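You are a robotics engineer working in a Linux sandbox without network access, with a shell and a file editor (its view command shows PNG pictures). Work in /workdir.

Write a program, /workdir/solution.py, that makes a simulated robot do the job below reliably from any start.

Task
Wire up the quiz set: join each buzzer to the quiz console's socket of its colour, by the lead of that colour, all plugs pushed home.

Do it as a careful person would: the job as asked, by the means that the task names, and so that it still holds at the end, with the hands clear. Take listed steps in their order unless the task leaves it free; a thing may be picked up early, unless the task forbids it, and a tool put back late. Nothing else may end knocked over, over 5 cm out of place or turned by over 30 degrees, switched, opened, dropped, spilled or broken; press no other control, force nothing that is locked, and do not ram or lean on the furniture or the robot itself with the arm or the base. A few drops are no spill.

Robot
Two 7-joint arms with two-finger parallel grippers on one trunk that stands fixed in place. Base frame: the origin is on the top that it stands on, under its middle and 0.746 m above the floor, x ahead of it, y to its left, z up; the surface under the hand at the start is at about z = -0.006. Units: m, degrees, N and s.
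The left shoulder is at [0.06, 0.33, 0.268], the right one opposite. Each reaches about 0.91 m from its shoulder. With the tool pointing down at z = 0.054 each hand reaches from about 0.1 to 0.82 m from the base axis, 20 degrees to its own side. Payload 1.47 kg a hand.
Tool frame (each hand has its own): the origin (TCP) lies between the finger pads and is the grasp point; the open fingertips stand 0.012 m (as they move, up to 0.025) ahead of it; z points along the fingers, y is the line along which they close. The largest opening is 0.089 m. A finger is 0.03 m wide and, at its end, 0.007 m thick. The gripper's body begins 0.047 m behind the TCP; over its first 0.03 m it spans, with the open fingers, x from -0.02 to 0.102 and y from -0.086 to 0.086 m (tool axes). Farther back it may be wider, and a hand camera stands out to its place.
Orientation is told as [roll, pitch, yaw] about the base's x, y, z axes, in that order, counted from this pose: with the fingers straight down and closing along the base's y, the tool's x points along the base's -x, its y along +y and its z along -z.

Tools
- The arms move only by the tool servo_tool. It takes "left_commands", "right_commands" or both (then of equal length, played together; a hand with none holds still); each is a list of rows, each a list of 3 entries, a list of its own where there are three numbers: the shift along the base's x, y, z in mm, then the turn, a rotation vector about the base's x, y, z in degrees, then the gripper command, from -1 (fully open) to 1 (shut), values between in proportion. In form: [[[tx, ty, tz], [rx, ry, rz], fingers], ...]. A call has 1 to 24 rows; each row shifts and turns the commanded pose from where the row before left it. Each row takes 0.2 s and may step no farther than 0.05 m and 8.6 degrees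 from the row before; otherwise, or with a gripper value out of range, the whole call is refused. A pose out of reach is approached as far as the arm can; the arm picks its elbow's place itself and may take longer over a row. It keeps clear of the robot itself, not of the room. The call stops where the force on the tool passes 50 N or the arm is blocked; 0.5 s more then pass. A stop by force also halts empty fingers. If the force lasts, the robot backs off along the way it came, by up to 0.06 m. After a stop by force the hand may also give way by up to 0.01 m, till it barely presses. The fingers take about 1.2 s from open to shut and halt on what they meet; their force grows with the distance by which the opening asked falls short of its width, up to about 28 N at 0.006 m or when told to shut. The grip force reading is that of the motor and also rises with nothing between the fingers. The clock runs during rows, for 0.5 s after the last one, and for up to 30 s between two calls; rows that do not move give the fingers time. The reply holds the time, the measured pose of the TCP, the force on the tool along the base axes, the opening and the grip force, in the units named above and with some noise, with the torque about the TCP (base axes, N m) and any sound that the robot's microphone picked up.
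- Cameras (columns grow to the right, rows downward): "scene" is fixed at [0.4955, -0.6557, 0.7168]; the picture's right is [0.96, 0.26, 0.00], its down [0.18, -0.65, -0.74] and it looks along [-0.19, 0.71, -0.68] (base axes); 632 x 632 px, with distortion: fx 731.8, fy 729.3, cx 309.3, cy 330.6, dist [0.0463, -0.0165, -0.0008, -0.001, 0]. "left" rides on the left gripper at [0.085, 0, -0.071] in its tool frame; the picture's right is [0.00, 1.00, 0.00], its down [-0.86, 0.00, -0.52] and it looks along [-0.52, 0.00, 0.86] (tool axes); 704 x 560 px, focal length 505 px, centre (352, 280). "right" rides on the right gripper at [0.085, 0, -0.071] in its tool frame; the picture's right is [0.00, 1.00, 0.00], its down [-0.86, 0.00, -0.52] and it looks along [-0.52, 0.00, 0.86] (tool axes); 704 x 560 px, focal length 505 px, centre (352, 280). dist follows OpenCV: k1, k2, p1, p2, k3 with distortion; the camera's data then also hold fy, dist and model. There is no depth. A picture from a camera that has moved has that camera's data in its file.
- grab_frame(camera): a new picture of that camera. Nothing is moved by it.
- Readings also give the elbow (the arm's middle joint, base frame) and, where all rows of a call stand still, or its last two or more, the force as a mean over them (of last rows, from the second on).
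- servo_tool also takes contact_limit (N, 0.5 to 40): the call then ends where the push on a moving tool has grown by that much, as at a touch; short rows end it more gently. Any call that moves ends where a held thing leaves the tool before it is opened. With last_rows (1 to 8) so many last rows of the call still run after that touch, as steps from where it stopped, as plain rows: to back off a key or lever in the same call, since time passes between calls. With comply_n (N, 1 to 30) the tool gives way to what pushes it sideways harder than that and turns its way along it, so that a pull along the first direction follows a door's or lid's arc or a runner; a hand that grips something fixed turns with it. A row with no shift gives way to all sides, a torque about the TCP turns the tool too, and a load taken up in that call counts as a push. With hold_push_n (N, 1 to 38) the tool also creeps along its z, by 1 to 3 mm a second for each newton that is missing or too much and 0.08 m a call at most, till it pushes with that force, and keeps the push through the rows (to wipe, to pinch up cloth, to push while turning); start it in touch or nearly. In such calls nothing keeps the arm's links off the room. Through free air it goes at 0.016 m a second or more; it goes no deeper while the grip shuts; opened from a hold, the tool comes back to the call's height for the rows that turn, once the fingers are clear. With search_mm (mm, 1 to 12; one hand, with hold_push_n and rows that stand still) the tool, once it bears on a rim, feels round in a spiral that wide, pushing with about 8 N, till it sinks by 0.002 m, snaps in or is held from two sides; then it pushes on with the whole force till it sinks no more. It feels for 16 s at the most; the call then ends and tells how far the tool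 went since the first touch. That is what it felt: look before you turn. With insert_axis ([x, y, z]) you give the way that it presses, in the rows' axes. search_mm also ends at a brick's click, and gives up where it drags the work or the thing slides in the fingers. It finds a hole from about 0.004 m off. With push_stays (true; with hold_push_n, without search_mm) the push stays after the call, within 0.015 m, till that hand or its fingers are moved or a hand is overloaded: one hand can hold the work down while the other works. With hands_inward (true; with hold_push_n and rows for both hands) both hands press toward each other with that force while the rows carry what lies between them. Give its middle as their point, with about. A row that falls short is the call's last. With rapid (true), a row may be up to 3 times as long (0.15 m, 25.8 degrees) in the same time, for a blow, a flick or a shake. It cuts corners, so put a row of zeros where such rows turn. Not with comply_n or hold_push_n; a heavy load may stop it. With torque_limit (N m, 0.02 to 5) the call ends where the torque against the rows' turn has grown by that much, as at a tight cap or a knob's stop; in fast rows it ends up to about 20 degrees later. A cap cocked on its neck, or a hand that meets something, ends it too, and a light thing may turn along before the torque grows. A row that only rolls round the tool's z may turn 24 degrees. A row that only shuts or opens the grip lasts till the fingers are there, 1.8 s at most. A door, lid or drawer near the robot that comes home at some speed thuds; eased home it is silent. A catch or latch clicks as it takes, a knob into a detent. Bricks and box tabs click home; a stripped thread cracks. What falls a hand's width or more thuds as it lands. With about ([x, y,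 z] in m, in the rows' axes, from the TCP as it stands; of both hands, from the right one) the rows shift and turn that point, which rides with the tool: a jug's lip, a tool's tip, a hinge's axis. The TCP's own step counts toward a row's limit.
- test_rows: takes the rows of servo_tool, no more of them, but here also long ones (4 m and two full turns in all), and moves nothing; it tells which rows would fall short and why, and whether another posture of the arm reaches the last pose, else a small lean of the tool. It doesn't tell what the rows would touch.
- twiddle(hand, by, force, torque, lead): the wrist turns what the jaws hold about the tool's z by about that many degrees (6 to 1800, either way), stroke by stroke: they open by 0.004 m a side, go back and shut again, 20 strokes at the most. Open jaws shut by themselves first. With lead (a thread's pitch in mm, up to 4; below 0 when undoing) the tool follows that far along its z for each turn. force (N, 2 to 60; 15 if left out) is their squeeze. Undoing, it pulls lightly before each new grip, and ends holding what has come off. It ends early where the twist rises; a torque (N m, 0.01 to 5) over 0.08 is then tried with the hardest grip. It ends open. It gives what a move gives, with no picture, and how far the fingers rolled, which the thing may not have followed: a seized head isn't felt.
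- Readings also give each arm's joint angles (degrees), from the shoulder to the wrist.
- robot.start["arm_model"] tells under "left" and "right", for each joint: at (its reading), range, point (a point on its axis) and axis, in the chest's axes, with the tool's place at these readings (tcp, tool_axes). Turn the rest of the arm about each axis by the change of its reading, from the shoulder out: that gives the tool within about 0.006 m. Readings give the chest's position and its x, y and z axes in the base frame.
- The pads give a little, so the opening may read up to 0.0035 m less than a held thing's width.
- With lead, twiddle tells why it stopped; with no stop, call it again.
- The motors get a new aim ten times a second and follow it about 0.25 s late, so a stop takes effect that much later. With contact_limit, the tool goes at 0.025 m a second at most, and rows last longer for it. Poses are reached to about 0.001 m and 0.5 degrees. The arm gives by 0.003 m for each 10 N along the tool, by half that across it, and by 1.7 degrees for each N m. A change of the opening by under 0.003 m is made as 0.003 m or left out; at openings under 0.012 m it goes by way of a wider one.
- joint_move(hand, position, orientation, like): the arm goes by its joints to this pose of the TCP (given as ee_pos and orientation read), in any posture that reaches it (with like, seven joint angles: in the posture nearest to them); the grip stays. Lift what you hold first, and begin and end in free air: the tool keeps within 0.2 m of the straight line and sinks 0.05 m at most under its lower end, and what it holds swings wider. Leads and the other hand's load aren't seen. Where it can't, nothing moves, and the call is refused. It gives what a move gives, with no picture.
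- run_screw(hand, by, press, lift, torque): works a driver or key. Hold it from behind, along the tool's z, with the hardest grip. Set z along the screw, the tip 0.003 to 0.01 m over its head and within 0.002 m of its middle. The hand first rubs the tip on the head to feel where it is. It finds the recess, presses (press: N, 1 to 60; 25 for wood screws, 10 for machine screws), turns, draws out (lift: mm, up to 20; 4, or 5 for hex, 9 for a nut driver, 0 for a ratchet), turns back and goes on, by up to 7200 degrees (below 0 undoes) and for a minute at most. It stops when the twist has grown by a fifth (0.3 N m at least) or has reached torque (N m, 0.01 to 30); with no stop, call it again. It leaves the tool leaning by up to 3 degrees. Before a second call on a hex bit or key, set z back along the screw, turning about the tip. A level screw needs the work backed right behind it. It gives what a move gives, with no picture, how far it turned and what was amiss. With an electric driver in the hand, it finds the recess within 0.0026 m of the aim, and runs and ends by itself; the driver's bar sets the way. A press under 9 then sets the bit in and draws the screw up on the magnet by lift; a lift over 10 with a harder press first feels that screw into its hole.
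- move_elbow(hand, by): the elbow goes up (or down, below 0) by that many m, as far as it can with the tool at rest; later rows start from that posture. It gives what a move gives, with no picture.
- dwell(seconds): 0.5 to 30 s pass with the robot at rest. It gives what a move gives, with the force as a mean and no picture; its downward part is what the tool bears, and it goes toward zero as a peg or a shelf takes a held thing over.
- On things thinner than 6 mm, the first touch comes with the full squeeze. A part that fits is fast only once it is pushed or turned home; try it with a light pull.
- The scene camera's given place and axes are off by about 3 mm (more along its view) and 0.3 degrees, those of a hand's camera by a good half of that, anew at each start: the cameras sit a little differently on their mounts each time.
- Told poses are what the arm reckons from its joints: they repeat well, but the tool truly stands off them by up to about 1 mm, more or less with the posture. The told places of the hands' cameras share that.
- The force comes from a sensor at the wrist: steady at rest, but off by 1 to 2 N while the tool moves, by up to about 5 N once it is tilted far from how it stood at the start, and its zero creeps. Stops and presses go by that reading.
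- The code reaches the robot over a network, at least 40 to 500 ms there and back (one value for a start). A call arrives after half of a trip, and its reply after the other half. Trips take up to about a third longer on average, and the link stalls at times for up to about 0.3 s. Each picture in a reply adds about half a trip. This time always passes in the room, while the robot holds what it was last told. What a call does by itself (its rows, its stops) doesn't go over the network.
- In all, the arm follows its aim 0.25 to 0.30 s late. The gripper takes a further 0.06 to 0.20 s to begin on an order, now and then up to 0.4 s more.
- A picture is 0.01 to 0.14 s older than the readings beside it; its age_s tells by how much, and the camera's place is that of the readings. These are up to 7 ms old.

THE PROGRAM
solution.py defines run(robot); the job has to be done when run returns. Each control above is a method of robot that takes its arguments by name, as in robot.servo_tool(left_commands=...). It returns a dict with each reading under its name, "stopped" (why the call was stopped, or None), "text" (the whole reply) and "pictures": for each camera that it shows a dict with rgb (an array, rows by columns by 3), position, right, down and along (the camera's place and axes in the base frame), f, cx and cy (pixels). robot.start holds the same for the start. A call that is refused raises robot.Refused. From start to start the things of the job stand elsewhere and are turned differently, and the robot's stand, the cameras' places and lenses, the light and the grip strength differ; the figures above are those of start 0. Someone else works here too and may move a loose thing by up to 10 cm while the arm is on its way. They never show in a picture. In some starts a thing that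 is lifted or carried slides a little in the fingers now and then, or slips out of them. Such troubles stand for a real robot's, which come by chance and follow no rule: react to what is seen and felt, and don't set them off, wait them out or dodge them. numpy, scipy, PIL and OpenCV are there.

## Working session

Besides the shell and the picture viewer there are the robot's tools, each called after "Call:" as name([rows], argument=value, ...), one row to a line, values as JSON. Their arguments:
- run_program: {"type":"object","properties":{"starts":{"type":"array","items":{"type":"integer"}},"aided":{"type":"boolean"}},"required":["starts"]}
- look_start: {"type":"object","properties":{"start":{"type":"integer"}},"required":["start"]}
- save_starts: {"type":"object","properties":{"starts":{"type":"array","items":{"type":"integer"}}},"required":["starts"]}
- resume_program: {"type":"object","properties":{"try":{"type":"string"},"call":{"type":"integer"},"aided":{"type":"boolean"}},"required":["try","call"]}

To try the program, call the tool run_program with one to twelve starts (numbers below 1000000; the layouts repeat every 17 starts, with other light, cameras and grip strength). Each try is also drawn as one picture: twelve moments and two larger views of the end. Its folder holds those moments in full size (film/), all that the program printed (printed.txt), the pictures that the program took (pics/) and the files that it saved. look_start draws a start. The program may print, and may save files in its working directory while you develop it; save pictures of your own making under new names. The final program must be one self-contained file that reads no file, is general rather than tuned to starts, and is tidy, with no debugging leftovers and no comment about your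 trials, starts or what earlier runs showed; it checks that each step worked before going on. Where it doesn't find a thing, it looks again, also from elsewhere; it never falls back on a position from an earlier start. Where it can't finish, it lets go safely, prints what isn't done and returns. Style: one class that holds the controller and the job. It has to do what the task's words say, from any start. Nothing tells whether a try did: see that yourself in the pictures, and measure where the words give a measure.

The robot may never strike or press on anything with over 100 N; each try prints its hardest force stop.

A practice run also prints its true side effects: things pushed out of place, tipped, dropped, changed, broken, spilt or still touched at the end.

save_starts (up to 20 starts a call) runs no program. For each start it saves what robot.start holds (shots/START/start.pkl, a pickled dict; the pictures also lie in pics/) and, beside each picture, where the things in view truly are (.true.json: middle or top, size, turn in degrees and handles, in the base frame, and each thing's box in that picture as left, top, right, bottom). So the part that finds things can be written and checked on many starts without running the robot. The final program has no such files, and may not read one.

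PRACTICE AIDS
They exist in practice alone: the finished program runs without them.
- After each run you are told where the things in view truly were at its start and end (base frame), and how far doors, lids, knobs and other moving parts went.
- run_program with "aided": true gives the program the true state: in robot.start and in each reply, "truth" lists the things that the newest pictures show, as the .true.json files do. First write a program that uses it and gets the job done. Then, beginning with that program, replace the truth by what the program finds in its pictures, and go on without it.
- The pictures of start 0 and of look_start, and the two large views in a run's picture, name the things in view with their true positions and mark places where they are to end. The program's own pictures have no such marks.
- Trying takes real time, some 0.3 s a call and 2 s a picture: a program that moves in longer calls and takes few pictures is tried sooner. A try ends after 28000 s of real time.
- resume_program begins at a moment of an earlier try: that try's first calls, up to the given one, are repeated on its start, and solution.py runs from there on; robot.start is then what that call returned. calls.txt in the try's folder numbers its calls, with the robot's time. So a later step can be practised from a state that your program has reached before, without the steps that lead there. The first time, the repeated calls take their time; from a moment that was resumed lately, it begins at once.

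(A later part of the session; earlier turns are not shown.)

```bash
cd /workdir && cat src/a_head.py src/b_plugs.py
```

```text
"""Wires up a quiz set: each buzzer to the console's socket of its colour.

Lengths are in metres and angles in radians unless a name says otherwise.
A hand's pose is [x, y, z, tilt about x, tilt about y, yaw]; its yaw is not
wrapped, so that it also tells how far the wrist is wound.
"""
from collections import namedtuple
from contextlib import suppress
from itertools import groupby, product
from types import SimpleNamespace as Record

import cv2
import numpy as np
from scipy.optimize import least_squares, minimize
from scipy.spatial.transform import Rotation

HANDS = ("left", "right")
COLOURS = ("red", "yellow", "green", "blue")
DEG = np.pi / 180
UP = np.array([0.0, 0.0, 1.0])
TOOL_DOWN = np.diag([-1.0, 1.0, -1.0])

# A block that stands on the table: its length runs along the yaw from the foot, its heights up from there.
Solid = namedtuple("Solid", "foot yaw length half_width heights")

# The robot.
MAST = [Solid(np.zeros(3), 0.0, (-0.11, 0.072), 0.035, (0, 0.122)), Solid(np.zeros(3), 0.0, (-0.055, 0.055), 0.055, (0, 0.07)),
        Solid(np.zeros(3), 0.0, (-0.035, 0.035), 0.035, (0, 1.0))]
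UPPER_ARM, FOREARM, WRIST_OFFSET, HAND_LENGTH = 0.2977, 0.3512, 0.076, 0.247
ROW_TURN = 8.4 * DEG        # the most that one row of a move turns
FULL_OPENING = 0.0887
FINGER_REACH = 0.0249       # from the TCP to the tips of nearly shut fingers
FINGER_PROFILE = (((0.0, 0.007), (0.018, 0.007)), ((0.018, 0.013), (0.038, 0.013)),      # (from the tip,
                  ((0.036, 0.020), (0.058, 0.038)), ((0.058, 0.038), (0.085, 0.044)))    # thickness)
CAMERA_PLACE = np.array([0.085, 0.0, -0.071])
CAMERA_SLANT = 31.1 * DEG   # of its view against the fingers

# Usual sizes of the things; they are scaled by what is measured.
SOCKET_HEIGHT = 0.028
SOCKET_PITCH = 0.0471
DISC_RADIUS = 0.0133
DOME_HEIGHT = 0.066
DOME_SETBACK = 0.043
PIN_LENGTH, PIN_RADIUS = 0.0277, 0.00305
BARREL_LENGTH, BARREL_RADIUS = 0.028, 0.00705
BOOT_LENGTH, BOOT_RADII = 0.010, (0.00365, 0.0028)
CORD_LENGTH, CORD_RADIUS = 0.47, 0.0023
STIFF_CORD = 0.03           # so short a piece of cord steers its plug
RADII = {"barrel": BARREL_RADIUS, "pin": PIN_RADIUS, "cord": CORD_RADIUS}

TRAVEL_HEIGHT = 0.12        # of the TCP over the table: the fingers clear the buttons
PARKING_HEIGHT = 0.24
ELBOW_ROOM = 0.21           # how far behind the sockets or past the last buzzer an elbow may go
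TIP_CLEARANCE = 0.0007      # of the fingertips over the table as they close
STAND_OFF = 0.03            # from a pin to its socket while the grip is checked
SEAT_TOLERANCE = 0.002      # of the gap seen between a plug and its socket
GRIP_PUSH = 24              # N: the most that a plug is pushed with by friction
HARD_PUSH = 42              # N: the most that it is pushed with from behind
CORD_PULL = 11              # N: the most that a cord is pulled with
REGRASP_COST = 2.0          # of having to lay a plug down and take it again


# ---------------------------------------------------------------- geometry

def unit(vector):
    return vector / np.linalg.norm(vector, axis=-1, keepdims=True)


def heading(yaw):
    return np.stack([np.cos(yaw), np.sin(yaw), 0.0 * yaw], axis=-1)


def bearing(vector):
    return np.arctan2(vector[1], vector[0])


def wrap(angle):
    return (angle + np.pi) % (2 * np.pi) - np.pi


def apart(a, b):
    """The distance between two points as seen from above."""
    return np.linalg.norm(np.asarray(a)[..., :2] - np.asarray(b)[..., :2], axis=-1)


def turn(rotation_vector):
    return Rotation.from_rotvec(rotation_vector).as_matrix()


def tool_axes(pose):
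    return turn([pose[3], pose[4], 0.0]) @ turn(UP * pose[5]) @ TOOL_DOWN


def pose_of(position, axes):
    normal = np.cross(UP, -axes[:, 2])
    tilt = normal / np.sinc(np.arccos(np.clip(-axes[2, 2], -1, 1)) / np.pi)
    return np.array([*position, *tilt[:2], bearing(-(turn(-tilt) @ axes)[:, 0])])


def shifted(pose, shift):
    return pose + np.concatenate([shift, np.zeros(3)])


def at_level(pose, height):
    return shifted(pose, UP * (height - pose[2]))


def block(xs, ys, zs):
    return np.array(list(product(xs, ys, zs)))


def placed(points, origin, yaw):
    """Points that are given along, across and above a heading, in the base frame."""
    return origin + np.asarray(points) @ turn(UP * yaw).T


def distance_to_line(points, corners):
    """How far each point lies from a chain of straight pieces, as seen from above."""
    starts, steps = corners[:-1, :2], np.diff(corners[:, :2], axis=0)
    offsets = points[:, None, :2] - starts
    shares = np.clip((offsets * steps).sum(axis=2) / ((steps ** 2).sum(axis=1) + 1e-12), 0, 1)
    return np.linalg.norm(offsets - shares[..., None] * steps, axis=2).min(axis=1)


def hand_blocks(opening):
    """The gripper and its camera as convex blocks in the tool frame."""
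    half = opening / 2
    tip = FINGER_REACH - 0.013 * (opening / FULL_OPENING) ** 3
    sections = [[((-0.021, 0.021), (-0.045, 0.045), -0.047), ((-0.038, 0.038), (-0.055, 0.055), -0.120)],
                [((0.066, 0.104), (-0.022, 0.022), -0.046), ((0.066, 0.104), (-0.022, 0.022), -0.095)]]
    for side, (lower, upper) in product((-1, 1), FINGER_PROFILE):
        sections.append([((-0.015, 0.015), (side * half, side * (half + thickness)), tip - back)
                         for back, thickness in (lower, upper)])
    return np.array([np.vstack([block(xs, ys, (z,)) for xs, ys, z in pair]) for pair in sections])


def hand_points(opening, pose):
    """Points all over the gripper at a pose."""
    shares = np.array([(1 - share, share) for share in np.linspace(0, 1, 5)])
    weights = np.einsum("ai,bj,ck->abcijk", shares, shares, shares).reshape(-1, 8)
    return pose[:3] + (weights @ hand_blocks(opening)).reshape(-1, 3) @ tool_axes(pose).T


def meets(solid, points, margin):
    """Whether any of the points lies in or under a solid."""
    x, y, z = ((points - solid.foot) @ turn(UP * solid.yaw)).T
    return ((x > solid.length[0] - margin) & (x < solid.length[1] + margin)
            & (abs(y) < solid.half_width + margin) & (z < solid.heights[1] + margin)).any()


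def elbow_ahead(wrist):
    """How far an upright elbow stands ahead of its shoulder, with the wrist at this place from there."""
    length = np.linalg.norm(wrist)
    cosine = (UPPER_ARM ** 2 + length ** 2 - FOREARM ** 2) / (2 * UPPER_ARM * length)
    return UPPER_ARM * np.cos(np.arcsin(wrist[2] / length) + np.arccos(np.clip(cosine, -1, 1)))


def other_hand(hand):
    return HANDS[1 - HANDS.index(hand)]


# ---------------------------------------------------------------- pictures

def make_view(picture):
    """A picture as an ideal pinhole camera would have taken it."""
    lens = np.array([[picture["f"], 0, picture["cx"]],
                     [0, picture.get("fy", picture["f"]), picture["cy"]], [0, 0, 1.0]])
    rgb = np.ascontiguousarray(picture["rgb"][..., :3])
    if picture.get("dist") is not None:
        rgb = cv2.undistort(rgb, lens, np.array(picture["dist"], float))
    axes = np.array([picture[name] for name in ("right", "down", "along")], float)
    return Record(rgb=rgb.astype(np.float32), eye=np.array(picture["position"], float), matrix=lens @ axes,
                  focal=lens[0, 0], middle=lens[:2, 2])


def project(view, points):
    image = (points - view.eye) @ view.matrix.T
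    return image[..., :2] / np.maximum(image[..., 2:], 1e-3)


def rays(view, pixels):
    return unit(np.insert(np.asarray(pixels, float), 2, 1.0, axis=-1) @ np.linalg.inv(view.matrix).T)


def meet_plane(eye, directions, point, normal):
    return eye + directions * ((point - eye) @ normal / (directions @ normal))[..., None]


def at_height(view, pixels, height):
    return meet_plane(view.eye, rays(view, pixels), UP * height, UP)


def sample(image, pixels, outside=0.0):
    """The image's values at these pixels, interpolated."""
    flat = np.asarray(pixels, np.float32).reshape(-1, 2)
    grid = np.resize(flat, (-(-len(flat) // 1024), 1024, 2)) if len(flat) > 1024 else flat[None]
    values = cv2.remap(image, grid, None, cv2.INTER_LINEAR, borderValue=(outside,) * 4)
    return values.reshape(-1, *image.shape[2:])[:len(flat)].reshape(np.shape(pixels)[:-1] + image.shape[2:])


def ramp(values, low, high):
    return np.clip((values - low) / (high - low), 0, 1).astype(np.float32)


def strength(rgb, colour):
    """How much of a colour there is; about nought on black and grey."""
    weights = {"red": (1, -1.4, 0), "yellow": (0, 1, -1), "green": (-1, 1, 0), "blue": (-1, 0, 1)}
    return rgb @ np.float32(weights[colour])


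def colour_name(rgb):
    red, green, blue = rgb
    if red < max(green, blue):
        return "green" if green > blue else "blue"
    return "yellow" if green - blue > 0.46 * (red - min(green, blue)) else "red"


def ellipse_points(ellipse, scale, count=72):
    """Points round a centre, on an OpenCV ellipse that is enlarged by each scale."""
    centre, size, degrees = ellipse
    angles = np.arange(count) * 2 * np.pi / count
    ring = np.stack([np.cos(angles), np.sin(angles)], 1) * size / 2 @ turn(UP * degrees * DEG)[:2, :2].T
    return np.array(centre) + np.multiply.outer(scale, ring)


def round_patches(view, colour):
    """Ellipses of one colour on a dark ground."""
    level = cv2.GaussianBlur(strength(view.rgb, colour), (0, 0), 1.0)
    found = []
    for threshold in np.geomspace(7, 170, 16):
        for outline in cv2.findContours(np.uint8(level > threshold), cv2.RETR_LIST, cv2.CHAIN_APPROX_NONE)[0]:
            if not 50 < len(outline) < 800 or cv2.contourArea(outline, True) > -150:
                continue
            ellipse = centre, size, degrees = cv2.fitEllipse(outline)
            if min(size) < 0.25 * max(size):
                continue
            local = (outline[:, 0] - np.array(centre)) @ turn(UP * degrees * DEG)[:2, :2]
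            misfit = np.std(np.linalg.norm(2 * local / size, axis=1))
            if misfit > 0.05:
                continue
            inside, outside = sample(level, ellipse_points(ellipse, np.array([0.7, 1.3])))
            tint = np.median(sample(view.rgb, ellipse_points(ellipse, 0.7)), axis=0)
            if colour_name(tint) == colour and np.percentile(outside, 60) < 0.45 * np.median(inside) < 1.4 * threshold:
                middle = np.median(sample(view.rgb, ellipse_points(ellipse, 0.08)), axis=0)
                found.append(Record(ellipse=ellipse, misfit=misfit, level=level, centre=np.array(centre),
                                    hollow=strength(middle, colour) < 0.5 * np.median(inside)
                                    and middle.max() < tint.max()))
    patches = []
    for patch in sorted(found, key=lambda each: each.misfit):
        if all(apart(patch.centre, other.centre) > min(other.ellipse[1]) / 2 for other in patches):
            patches.append(patch)
    return patches


def find_domes(view, table):
    """The buzzers' buttons in a picture, as (colour, place)."""
    for colour in COLOURS:
        for patch in round_patches(view, colour):
            rim = at_height(view, ellipse_points(patch.ellipse, 1.0), table + DOME_HEIGHT)
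            width, length = sorted(cv2.fitEllipse(np.float32(rim[:, :2] * 1000))[1])
            if 50 < width < 80 and length < 1.5 * width:
                yield colour, rim.mean(axis=0)


def find_discs(view, table):
    """The sockets in a picture, as (colour, rough place, rays to the edge of the coloured disc)."""
    for colour in COLOURS:
        for patch in round_patches(view, colour):
            place = at_height(view, patch.centre, table + SOCKET_HEIGHT)
            rim = rays(view, ellipse_points(patch.ellipse, 1.0))
            radius = np.linalg.norm(rim - rim.mean(axis=0), axis=1).max() * np.linalg.norm(place - view.eye)
            if not patch.hollow or not 0.75 < radius / DISC_RADIUS < 1.35:
                continue
            spokes = ellipse_points(patch.ellipse, np.linspace(0.8, 1.2, 41))
            profile = sample(patch.level, spokes)
            fall = np.maximum(profile[:-1] - profile[1:], 0) ** 3 + 1e-9
            edge = ((spokes[:-1] + spokes[1:]) / 2 * fall[..., None]).sum(axis=0) / fall.sum(axis=0)[:, None]
            yield colour, place, rays(view, edge)


def fit_disc(sightings, place, yaw):
    """An upright disc through the edges seen from several places: centre, yaw, radius, misfit."""
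    def misses(guess):
        edges = [meet_plane(eye, edge, guess[:3], heading(guess[3])) for eye, edge in sightings]
        return np.linalg.norm(np.vstack(edges) - guess[:3], axis=1) - guess[4]

    fit = least_squares(misses, [*place, yaw, DISC_RADIUS], loss="soft_l1", f_scale=2e-4,
                        x_scale=[1e-3, 1e-3, 1e-3, 0.05, 1e-3])
    return fit.x[:3], fit.x[3], fit.x[4], np.median(np.abs(fit.fun))


def covered(view, blocks, margin=2):
    """The pixels that show any of these convex blocks."""
    mask = np.zeros(view.rgb.shape[:2], np.uint8)
    for corners in blocks:
        if ((corners - view.eye) @ view.matrix[2]).min() > 0.01:
            cv2.fillConvexPoly(mask, cv2.convexHull(np.int32(np.round(project(view, corners)))), 1)
    return cv2.dilate(mask, np.ones((2 * margin + 1,) * 2, np.uint8)) > 0


def table_colour(log_rgb, bare, span):
    """What the table would look like at each pixel with nothing on it; span is 1 cm in pixels."""
    size = log_rgb.shape[1::-1]
    small = (size[0] // 4, size[1] // 4)
    weight = cv2.resize(np.float32(bare), small, interpolation=cv2.INTER_AREA)[..., None]
    total = cv2.resize(log_rgb * bare[..., None], small, interpolation=cv2.INTER_AREA)
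    filled = np.median(log_rgb[::8, ::8].reshape(-1, 3), axis=0)
    for blur in (2 * span, span / 3, 0.3):
        filled = ((cv2.GaussianBlur(total, (0, 0), blur) + 0.02 * filled)
                  / (cv2.GaussianBlur(weight, (0, 0), blur)[..., None] + 0.02))
    ground = cv2.medianBlur(np.uint8(np.clip(70 * (filled - 2), 0, 255)), 2 * int(0.7 * span) + 1)
    return cv2.resize(np.float32(ground) / 70 + 2, size, interpolation=cv2.INTER_LINEAR)


def colour_maps(view, hidden, span):
    """For each pixel, how surely it shows each colour, or black, rather than the table."""
    log_rgb = np.log(cv2.GaussianBlur(view.rgb, (0, 0), 0.7) + 8)
    red, green, blue = np.moveaxis(log_rgb, 2, 0)
    maps = {"green": ramp(green - np.maximum(red, blue), 0.02, 0.18),
            "blue": ramp(blue - np.maximum(red, green), 0.02, 0.18)}
    for _ in range(2):
        taken = cv2.dilate(sum(maps.values()), np.ones((3, 3), np.uint8)) > 0.3
        redder, greener, bluer = np.moveaxis(log_rgb - table_colour(log_rgb, ~(hidden | taken), span), 2, 0)
        maps["red"] = ramp(redder - greener, 0.12, 0.30) * ramp(redder, -0.6, -0.3)
        maps["yellow"] = (ramp(greener + 0.6 * (greener - bluer), 0.28, 0.55) * ramp(greener - bluer, -0.08, 0.08)
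                          * ramp(greener, -0.3, -0.05) * ramp(red - green, -0.02, 0.04) * (1 - maps["red"]))
    maps["black"] = ramp(-redder, 0.3, 0.65) * (1 - np.maximum(maps["green"], maps["blue"]))
< truncated lines 328-339 >
...* ~view.hidden
    near = cv2.dilate(own, np.ones((2 * round(0.2 * view.span) + 1,) * 2, np.uint8))
    veil = 0.5 * np.max([view.maps[other] for other in COLOURS if other != colour] + [view.hidden], axis=0)
    barrel = mean(own, (-25.5, -21, -16, -11, -6, -2), (-4.8, 0, 4.8), 3.5)
    boot = mean(np.maximum(black, veil), (-36.5, -34.5, -32.5, -30.5), (-1.2, 1.2), 2.5, outside=0.5)
    cord = mean(np.maximum(near, veil) - 2 * black * (1 - near), (-50, -46, -42), (-1, 1), 1, outside=0.5)
    total = (barrel + 0.6 * boot + 0.25 * cord - 0.3 * mean(near, (14, 18, 22), (-1, 1), 1)
             - 0.4 * mean(own, (6, 9, 12), (-4.5, 4.5), 2) - 0.3 * mean(own, (-22, -14, -6), (-10, 10), 0)
             - 0.2 * mean(black, (-37, -33), (-7, 7), 0) - 0.3 * mean(own, (-37, -35), (-5.5, 5.5), 0))
    return total, barrel, boot


def find_plugs(view, colour, table, scale):
    """The plugs of a colour that lie on the table, the surest first."""
    stride = max(1, round(0.22 * view.span))
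    thick = cv2.blur(view.maps[colour] * ~view.hidden, (round(0.9 * view.span),) * 2)[::stride, ::stride]
    seeds = np.argwhere(thick > 0.62)[:, ::-1] * stride
    if not len(seeds):
        return []
    seeds = at_height(view, seeds[::len(seeds) // 1500 + 1], table + BARREL_RADIUS * scale)
    yaws = np.arange(36) * 10 * DEG
    fronts = seeds[:, None] + heading(yaws) * BARREL_LENGTH * scale / 2
    totals = plug_marks(view, colour, fronts, yaws, scale)[0]
    plugs = []
    while totals.max() > 0.75 and len(plugs) < 4:
        seed, way = np.unravel_index(totals.argmax(), totals.shape)
        plug = max((fit_plug(view, colour, seeds[seed], yaws[way] + flip, scale) for flip in (0, np.pi)),
                   key=lambda each: each.sureness)
        axis = plug_line(plug, scale, *np.linspace(0, -BARREL_LENGTH, 5))
        totals[distance_to_line(seeds, axis) < 0.009] = 0
        totals[seed] = 0
        if plug.sureness > 1.0 and sample(np.float32(view.hidden), project(view, axis), outside=1.0).mean() < 0.3:
            plugs.append(plug)
    return sorted(plugs, key=lambda plug: -plug.sureness)


def fit_plug(view, colour, middle, yaw, scale):
    """The lying plug near this place and heading that best fits first the colours, then the edges."""
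    shifts = block(np.linspace(-0.004, 0.004, 9), np.linspace(-0.002, 0.002, 7), (0,))
    middles, yaws = placed(shifts, middle, yaw), yaw + np.linspace(-12, 12, 9) * DEG
    half = BARREL_LENGTH * scale / 2
    total, barrel, boot = plug_marks(view, colour, middles[:, None] + half * heading(yaws), yaws, scale)
    weights = np.exp(40 * (total - total.max()))
    weights /= weights.sum()
    match = edge_match(view, scale, without=("back", "tip"))

    def score(rows):
        return match(np.insert(rows[:, :2], 2, middle[2], axis=1) + half * heading(rows[:, 2]), heading(rows[:, 2]))

    start = [*(weights.sum(axis=1) @ middles)[:2], weights.sum(axis=0) @ yaws]
    (x, y, yaw), edges = climb(score, start, [0.0005, 0.0005, 1.5 * DEG])
    whole = (weights * barrel).sum() > 0.53 and (weights * boot).sum() > 0.2
    return Record(colour=colour, front=np.array([x, y, middle[2]]) + half * heading(yaw), yaw=yaw, view=view,
                  sureness=whole * (total.max() + 0.8 * (edges - 1.2)))


def plug_outline():
    """Points on a plug's edges, a pair for each: along the axis, radius, angle from the side that faces the eye.

    The pairs all run the same way round what has the plug's colour.
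    """
    back, edges = -BARREL_LENGTH, []

    def add(name, sense, along, radius, degrees):
        line = np.stack(np.broadcast_arrays(along, radius, np.multiply(degrees, DEG)), axis=1)
        edges.extend((name, point, point + 0.01 * sense * step) for point, step in zip(line, np.gradient(line, axis=0)))

    for side in (-1, 1):
        add("flank", side, np.linspace(back + 0.002, -0.002, 12), BARREL_RADIUS, side * 87)
        add("pin", side, np.linspace(0.008, PIN_LENGTH - 0.002, 7), PIN_RADIUS, side * 88)
        add("boot", side, np.linspace(back - 0.001, back - 0.009, 8), np.linspace(*BOOT_RADII, 8), side * 89)
        add("back", -side, back + 0.0003, BARREL_RADIUS - 0.0001, side * np.linspace(88, 135, 9))
    add("front", -1, -0.0002, BARREL_RADIUS - 0.0001, np.linspace(-65, 65, 18))
    add("collar", 1, back, BOOT_RADII[0], np.linspace(-75, 75, 12))
    add("collar", -1, back - BOOT_LENGTH, CORD_RADIUS, np.linspace(-50, 50, 6))
    add("tip", -1, PIN_LENGTH, 0.7 * PIN_RADIUS, np.linspace(-45, 45, 8))
    return np.array([edge[0] for edge in edges]), np.array([edge[1:] for edge in edges])


OUTLINE_PARTS, OUTLINE = plug_outline()


def outline_pixels(view, fronts, axes, scale, outline):
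    """Where a plug's edges show in the picture, for each of several poses."""
    to_eye = view.eye - fronts
    facing = unit(to_eye - (to_eye * axes).sum(axis=-1, keepdims=True) * axes)
    along, radius, angle = np.moveaxis(outline, -1, 0)
    local = scale * np.stack([along, radius * np.cos(angle), radius * np.sin(angle)], axis=-1)
    frames = np.stack([axes, facing, np.cross(axes, facing)], axis=1)
    return project(view, fronts[:, None, None] + local @ frames[:, None])


def edge_strength(view, blur=1.2):
    """A function that tells how well curves, given as pairs of close pixels, lie on the picture's edges."""
    image = cv2.GaussianBlur(np.sqrt(view.rgb), (0, 0), blur)
    slopes = [cv2.Sobel(image, cv2.CV_32F, *order, ksize=1) * blur for order in ((1, 0), (0, 1))]

    def strength_along(pixels):
        run = unit(pixels[:, :, 1] - pixels[:, :, 0])
        across = sample(slopes[0], pixels[:, :, 0]) * run[..., 1:] - sample(slopes[1], pixels[:, :, 0]) * run[..., :1]
        return np.sqrt(np.linalg.norm(across, axis=-1)).mean(axis=-1)
    return strength_along


def edge_match(view, scale, blur=1.2, without=()):
    """A function that tells how well plugs in given poses lie on the picture's edges."""
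    outline, along = OUTLINE[~np.isin(OUTLINE_PARTS, without)], edge_strength(view, blur)
    return lambda fronts, axes: along(outline_pixels(view, fronts, axes, scale, outline))


def climb(score, start, steps, rounds=5):
    """The best of ever finer grids round a start; score takes rows of parameters."""
    best = np.array(start, float)
    grid = np.array(list(product((0, -1, 1, -2, 2), repeat=len(best)))) * steps
    for level in range(rounds):
        trials = best + grid * 0.6 ** level
        scores = score(trials)
        best = trials[scores.argmax()]
    return best, scores.max()


def trace_cord(view, colour, start, yaw):
    """Points 5 mm apart along a cord, from a start on, as far as it is plain to see."""
    level = cv2.GaussianBlur(view.maps[colour] * ~view.hidden, (0, 0), 0.12 * view.span)
    kinks, bends = block(np.linspace(-20, 20, 11) * DEG, np.linspace(-12, 12, 7) * DEG, (0,)).T[:2]
    points = [start]
    for _ in range(64):
        yaws = yaw + kinks[:, None] + bends[:, None] * np.arange(4)
        arcs = points[-1] + 0.005 * np.cumsum(heading(yaws), axis=1)
        arcs[..., 2] = max(view.table + CORD_RADIUS, points[-1][2] - 0.0007)
        scores = sample(level, project(view, arcs)) @ [0.35, 0.25, 0.2, 0.2] - 0.1 * (abs(kinks) + abs(bends))
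        if scores.max() < 0.3:
            break
        points.append(arcs[scores.argmax(), 0])
        yaw = yaws[scores.argmax(), 0]
    return np.array(points)


def shows(view, colour, points):
    """How well a picture shows a colour along each line of points."""
    return sample(view.maps[colour], project(view, points)).mean(axis=-1)


def longest_cord(view, colour):
    """The longest piece of a cord that can be traced in a picture."""
    pixels = np.argwhere(cv2.blur(view.maps[colour] * ~view.hidden, (3, 3)) > 0.8)[:, ::-1]
    seeds, yaws, pieces = at_height(view, pixels, view.table + CORD_RADIUS), np.arange(18) * 10 * DEG, []
    while len(seeds) and len(pieces) < 12:
        seed = seeds[len(seeds) // 2]
        yaw = yaws[shows(view, colour, seed + heading(yaws)[:, None] * np.linspace(-0.012, 0.012, 9)[:, None]).argmax()]
        behind, ahead = (trace_cord(view, colour, seed, way) for way in (yaw + np.pi, yaw))
        pieces.append(np.vstack([behind[:0:-1], ahead]))
        seeds = seeds[apart(seeds[:, None], pieces[-1]).min(axis=1) > 0.012]
    return max(pieces, key=len, default=[])


def cord_only(view, colour, front, yaw, cord, sureness):
    """A plug that can only be taken by its cord, since no more of it is seen."""
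    return Record(view=view, colour=colour, front=front, yaw=yaw, cord=cord, sureness=sureness, earlier=[],
                  holds={"barrel": [], "pin": []})


def cord_anew(plug, view, middle):
    """A plug as known before, with its cord laid over what a new picture shows of it round a place."""
    piece = plug.cord[apart(plug.cord, middle) < 0.03][:, None] + 0.0015 * heading(np.arange(4) * np.pi / 2)
    shifts = block(*[np.arange(-0.012, 0.0121, 0.001)] * 2, (view.table - plug.view.table,))
    scores = shows(view, plug.colour, piece.reshape(-1, 3) + shifts[:, None]) - 10 * apart(shifts, (0, 0))
    shift = shifts[scores.argmax()]
    return cord_only(view, plug.colour, plug.front + shift, plug.yaw, plug.cord + shift, plug.sureness)


def clutter(plug, scale, offsets, height, unseen):
    """At how many of these places from a plug's front its picture shows other things, if they are at this height."""
    view = plug.view
    pixels = project(view, offsets + [*plug.front[:2], view.table + height])
    hidden = unseen and (sample(np.float32(view.hidden), pixels, outside=1.0) > 0.5).sum()
    points = at_height(view, pixels[sample(view.things, pixels) > 0.5], plug.front[2] - 0.003)
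    own = distance_to_line(points, plug_line(plug, scale, 0.002, 0.002 - BARREL_LENGTH)) < BARREL_RADIUS * scale + 0.002
    own |= distance_to_line(points, np.vstack([plug_line(plug, scale, PIN_LENGTH), plug.cord])) < 0.0048
    return int((~own).sum() + hidden)


def crowding(plug, others, scale, middle, yaw, opening, heights):
    """How many mm² of other things lie where the fingers come down and close, by every picture of the plug."""
    across = opening / 2 + FINGER_PROFILE[0][0][1] + 0.002
    footprint = placed(block(np.arange(-0.017, 0.0171, 0.001), np.arange(-across, across, 0.001), (0,)), middle, yaw)
    most = sum((distance_to_line(footprint, plug_line(other, scale, PIN_LENGTH, -0.037)) < PIN_RADIUS * scale).sum()
               for other in others if apart(other.front, middle) < 0.08)
    offsets = (footprint - plug.front) * [1, 1, 0]
    for height in heights:
        if (seen := clutter(plug, scale, offsets, height, unseen=False)) > most:
            most = max(most, min([seen] + [clutter(old, scale, offsets, height, unseen=True) for old in plug.earlier]))
    return most


def plug_line(plug, scale, *along):
    return plug.front + scale * np.outer(along, heading(plug.yaw))


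def seat_gap(view, socket, place, scale):
    """How far the plug in a socket stands off the socket's disc; None if no plug is in it."""
    shifts = block(np.arange(-0.026, 0.0041, 0.001), np.arange(-0.002, 0.0021, 0.001), (0,))
    fronts = placed(shifts, place, socket.yaw)
    _, barrel, boot = plug_marks(view, socket.colour, fronts, np.full(len(fronts), socket.yaw), scale)
    match, along = edge_match(view, scale, without=("pin", "tip")), edge_strength(view)
    axes = np.tile(heading(socket.yaw), (len(fronts), 1))
    best = (barrel + 0.6 * boot + 0.3 * match(fronts, axes)).argmax()
    if barrel[best] < 0.55 or boot[best] < 0.2:
        return None
    angles = np.linspace(-110, 110, 45)[:, None] * DEG + [0, 0.01]
    rim = placed(socket.radius * np.stack([0 * angles, np.sin(angles), np.cos(angles)], axis=-1), 0, socket.yaw)

    def places(rows):
        return placed(np.insert(rows, 2, 0, axis=1), place, socket.yaw)

    plug, _ = climb(lambda rows: match(places(rows), axes[:len(rows)]), shifts[best, :2], [0.0005, 0.0005])
    disc, _ = climb(lambda rows: along(project(view, places(rows)[:, None, None] + rim)), [0, plug[1]], [0.0007, 0.0004])
    return disc[0] - plug[0]


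def purity(view, colour):
    return cv2.GaussianBlur(strength(view.rgb, colour) / (view.rgb.sum(axis=2) + 30), (0, 0), 0.7)


def held_axes(dips):
    """The direction of a held plug in the tool frame."""
    return np.stack([-np.cos(dips), 0 * dips, np.sin(dips)], axis=-1)


def fit_held(view, colour, pose, front, dip, scale):
    """How a plug that is expected so sits in the fingers: its barrel's front, its dip, and how sure that is."""
    axes, level = tool_axes(pose), purity(view, colour)
    fronts = front * [1, 0, 1] + np.outer(np.arange(-7, 7.1, 0.5) / 1000, [0, 1, 0])
    barrels = fronts[:, None] + block(np.linspace(0, 0.03, 13), np.linspace(-0.006, 0.006, 13), (-0.003,))
    levels = sample(level, project(view, pose[:3] + barrels @ axes.T))
    best = np.maximum(levels, 0).mean(axis=1).argmax()
    front, level = fronts[best], np.clip(level / max(0.05, np.percentile(levels[best], 75)), -0.5, 1)

    def scorer(blur):
        soft = cv2.GaussianBlur(level, (0, 0), blur)
        slopes = [cv2.Sobel(soft, cv2.CV_32F, *order, ksize=1) * blur for order in ((1, 0), (0, 1))]
        match = edge_match(view, scale, blur, without=("flank",))

        def score(rows, parts=("back", "front", "collar"), others=1.0):
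            fronts, ways = pose[:3] + rows[:, :3] @ axes.T, held_axes(rows[:, 3]) @ axes.T
            pixels = outline_pixels(view, fronts, ways, scale, OUTLINE[np.isin(OUTLINE_PARTS, parts)])
            run = unit(pixels[:, :, 1] - pixels[:, :, 0])
            inward = sample(slopes[0], pixels[:, :, 0]) * run[..., 1] - sample(slopes[1], pixels[:, :, 0]) * run[..., 0]
            return (np.tanh(3 * inward).mean(axis=1)
                    + others * (0.6 * match(fronts, ways) - 0.08 * np.log1p(((rows[:, 2] - front[2]) / 0.0015) ** 2)))
        return score

    rows = np.array(list(product(np.arange(-10, 16.1, 1) / 1000, (-0.0005, 0.0005), np.arange(-7.5, 6.1, 1.5) / 1000,
                                 np.arange(-18, 31, 3) * DEG))) + [*front, dip]
    score = scorer(1.2)
    fit, _ = max((climb(score, row, [0.0007, 0.0007, 0.0007, 1.5 * DEG]) for row in rows[np.argsort(-scorer(3.0)(rows))[:4]]),
                 key=lambda each: each[1])
    return fit[:3], fit[3], min(score(fit[None], parts, 0.0)[0] for parts in (["front"], ["collar"]))


def cord_on_pin(view, pose, front, dip, scale):
    """Whether a cord hangs over the pin of a held plug."""
    along = np.arange(0.0075, PIN_LENGTH * scale - 0.006, 0.001)
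    line = front + np.outer(along, held_axes(dip)) - 0.004 * UP
    points = line[:, None] + np.outer(np.linspace(-0.004, 0.004, 9), [0, 1, 0])
    pixels = project(view, pose[:3] + points @ tool_axes(pose).T)
    return any(np.percentile(sample(purity(view, colour), pixels), 20, axis=1).max() > least
               for colour, least in (("red", 0.15), ("yellow", 0.22), ("green", 0.08), ("blue", 0.1)))
```

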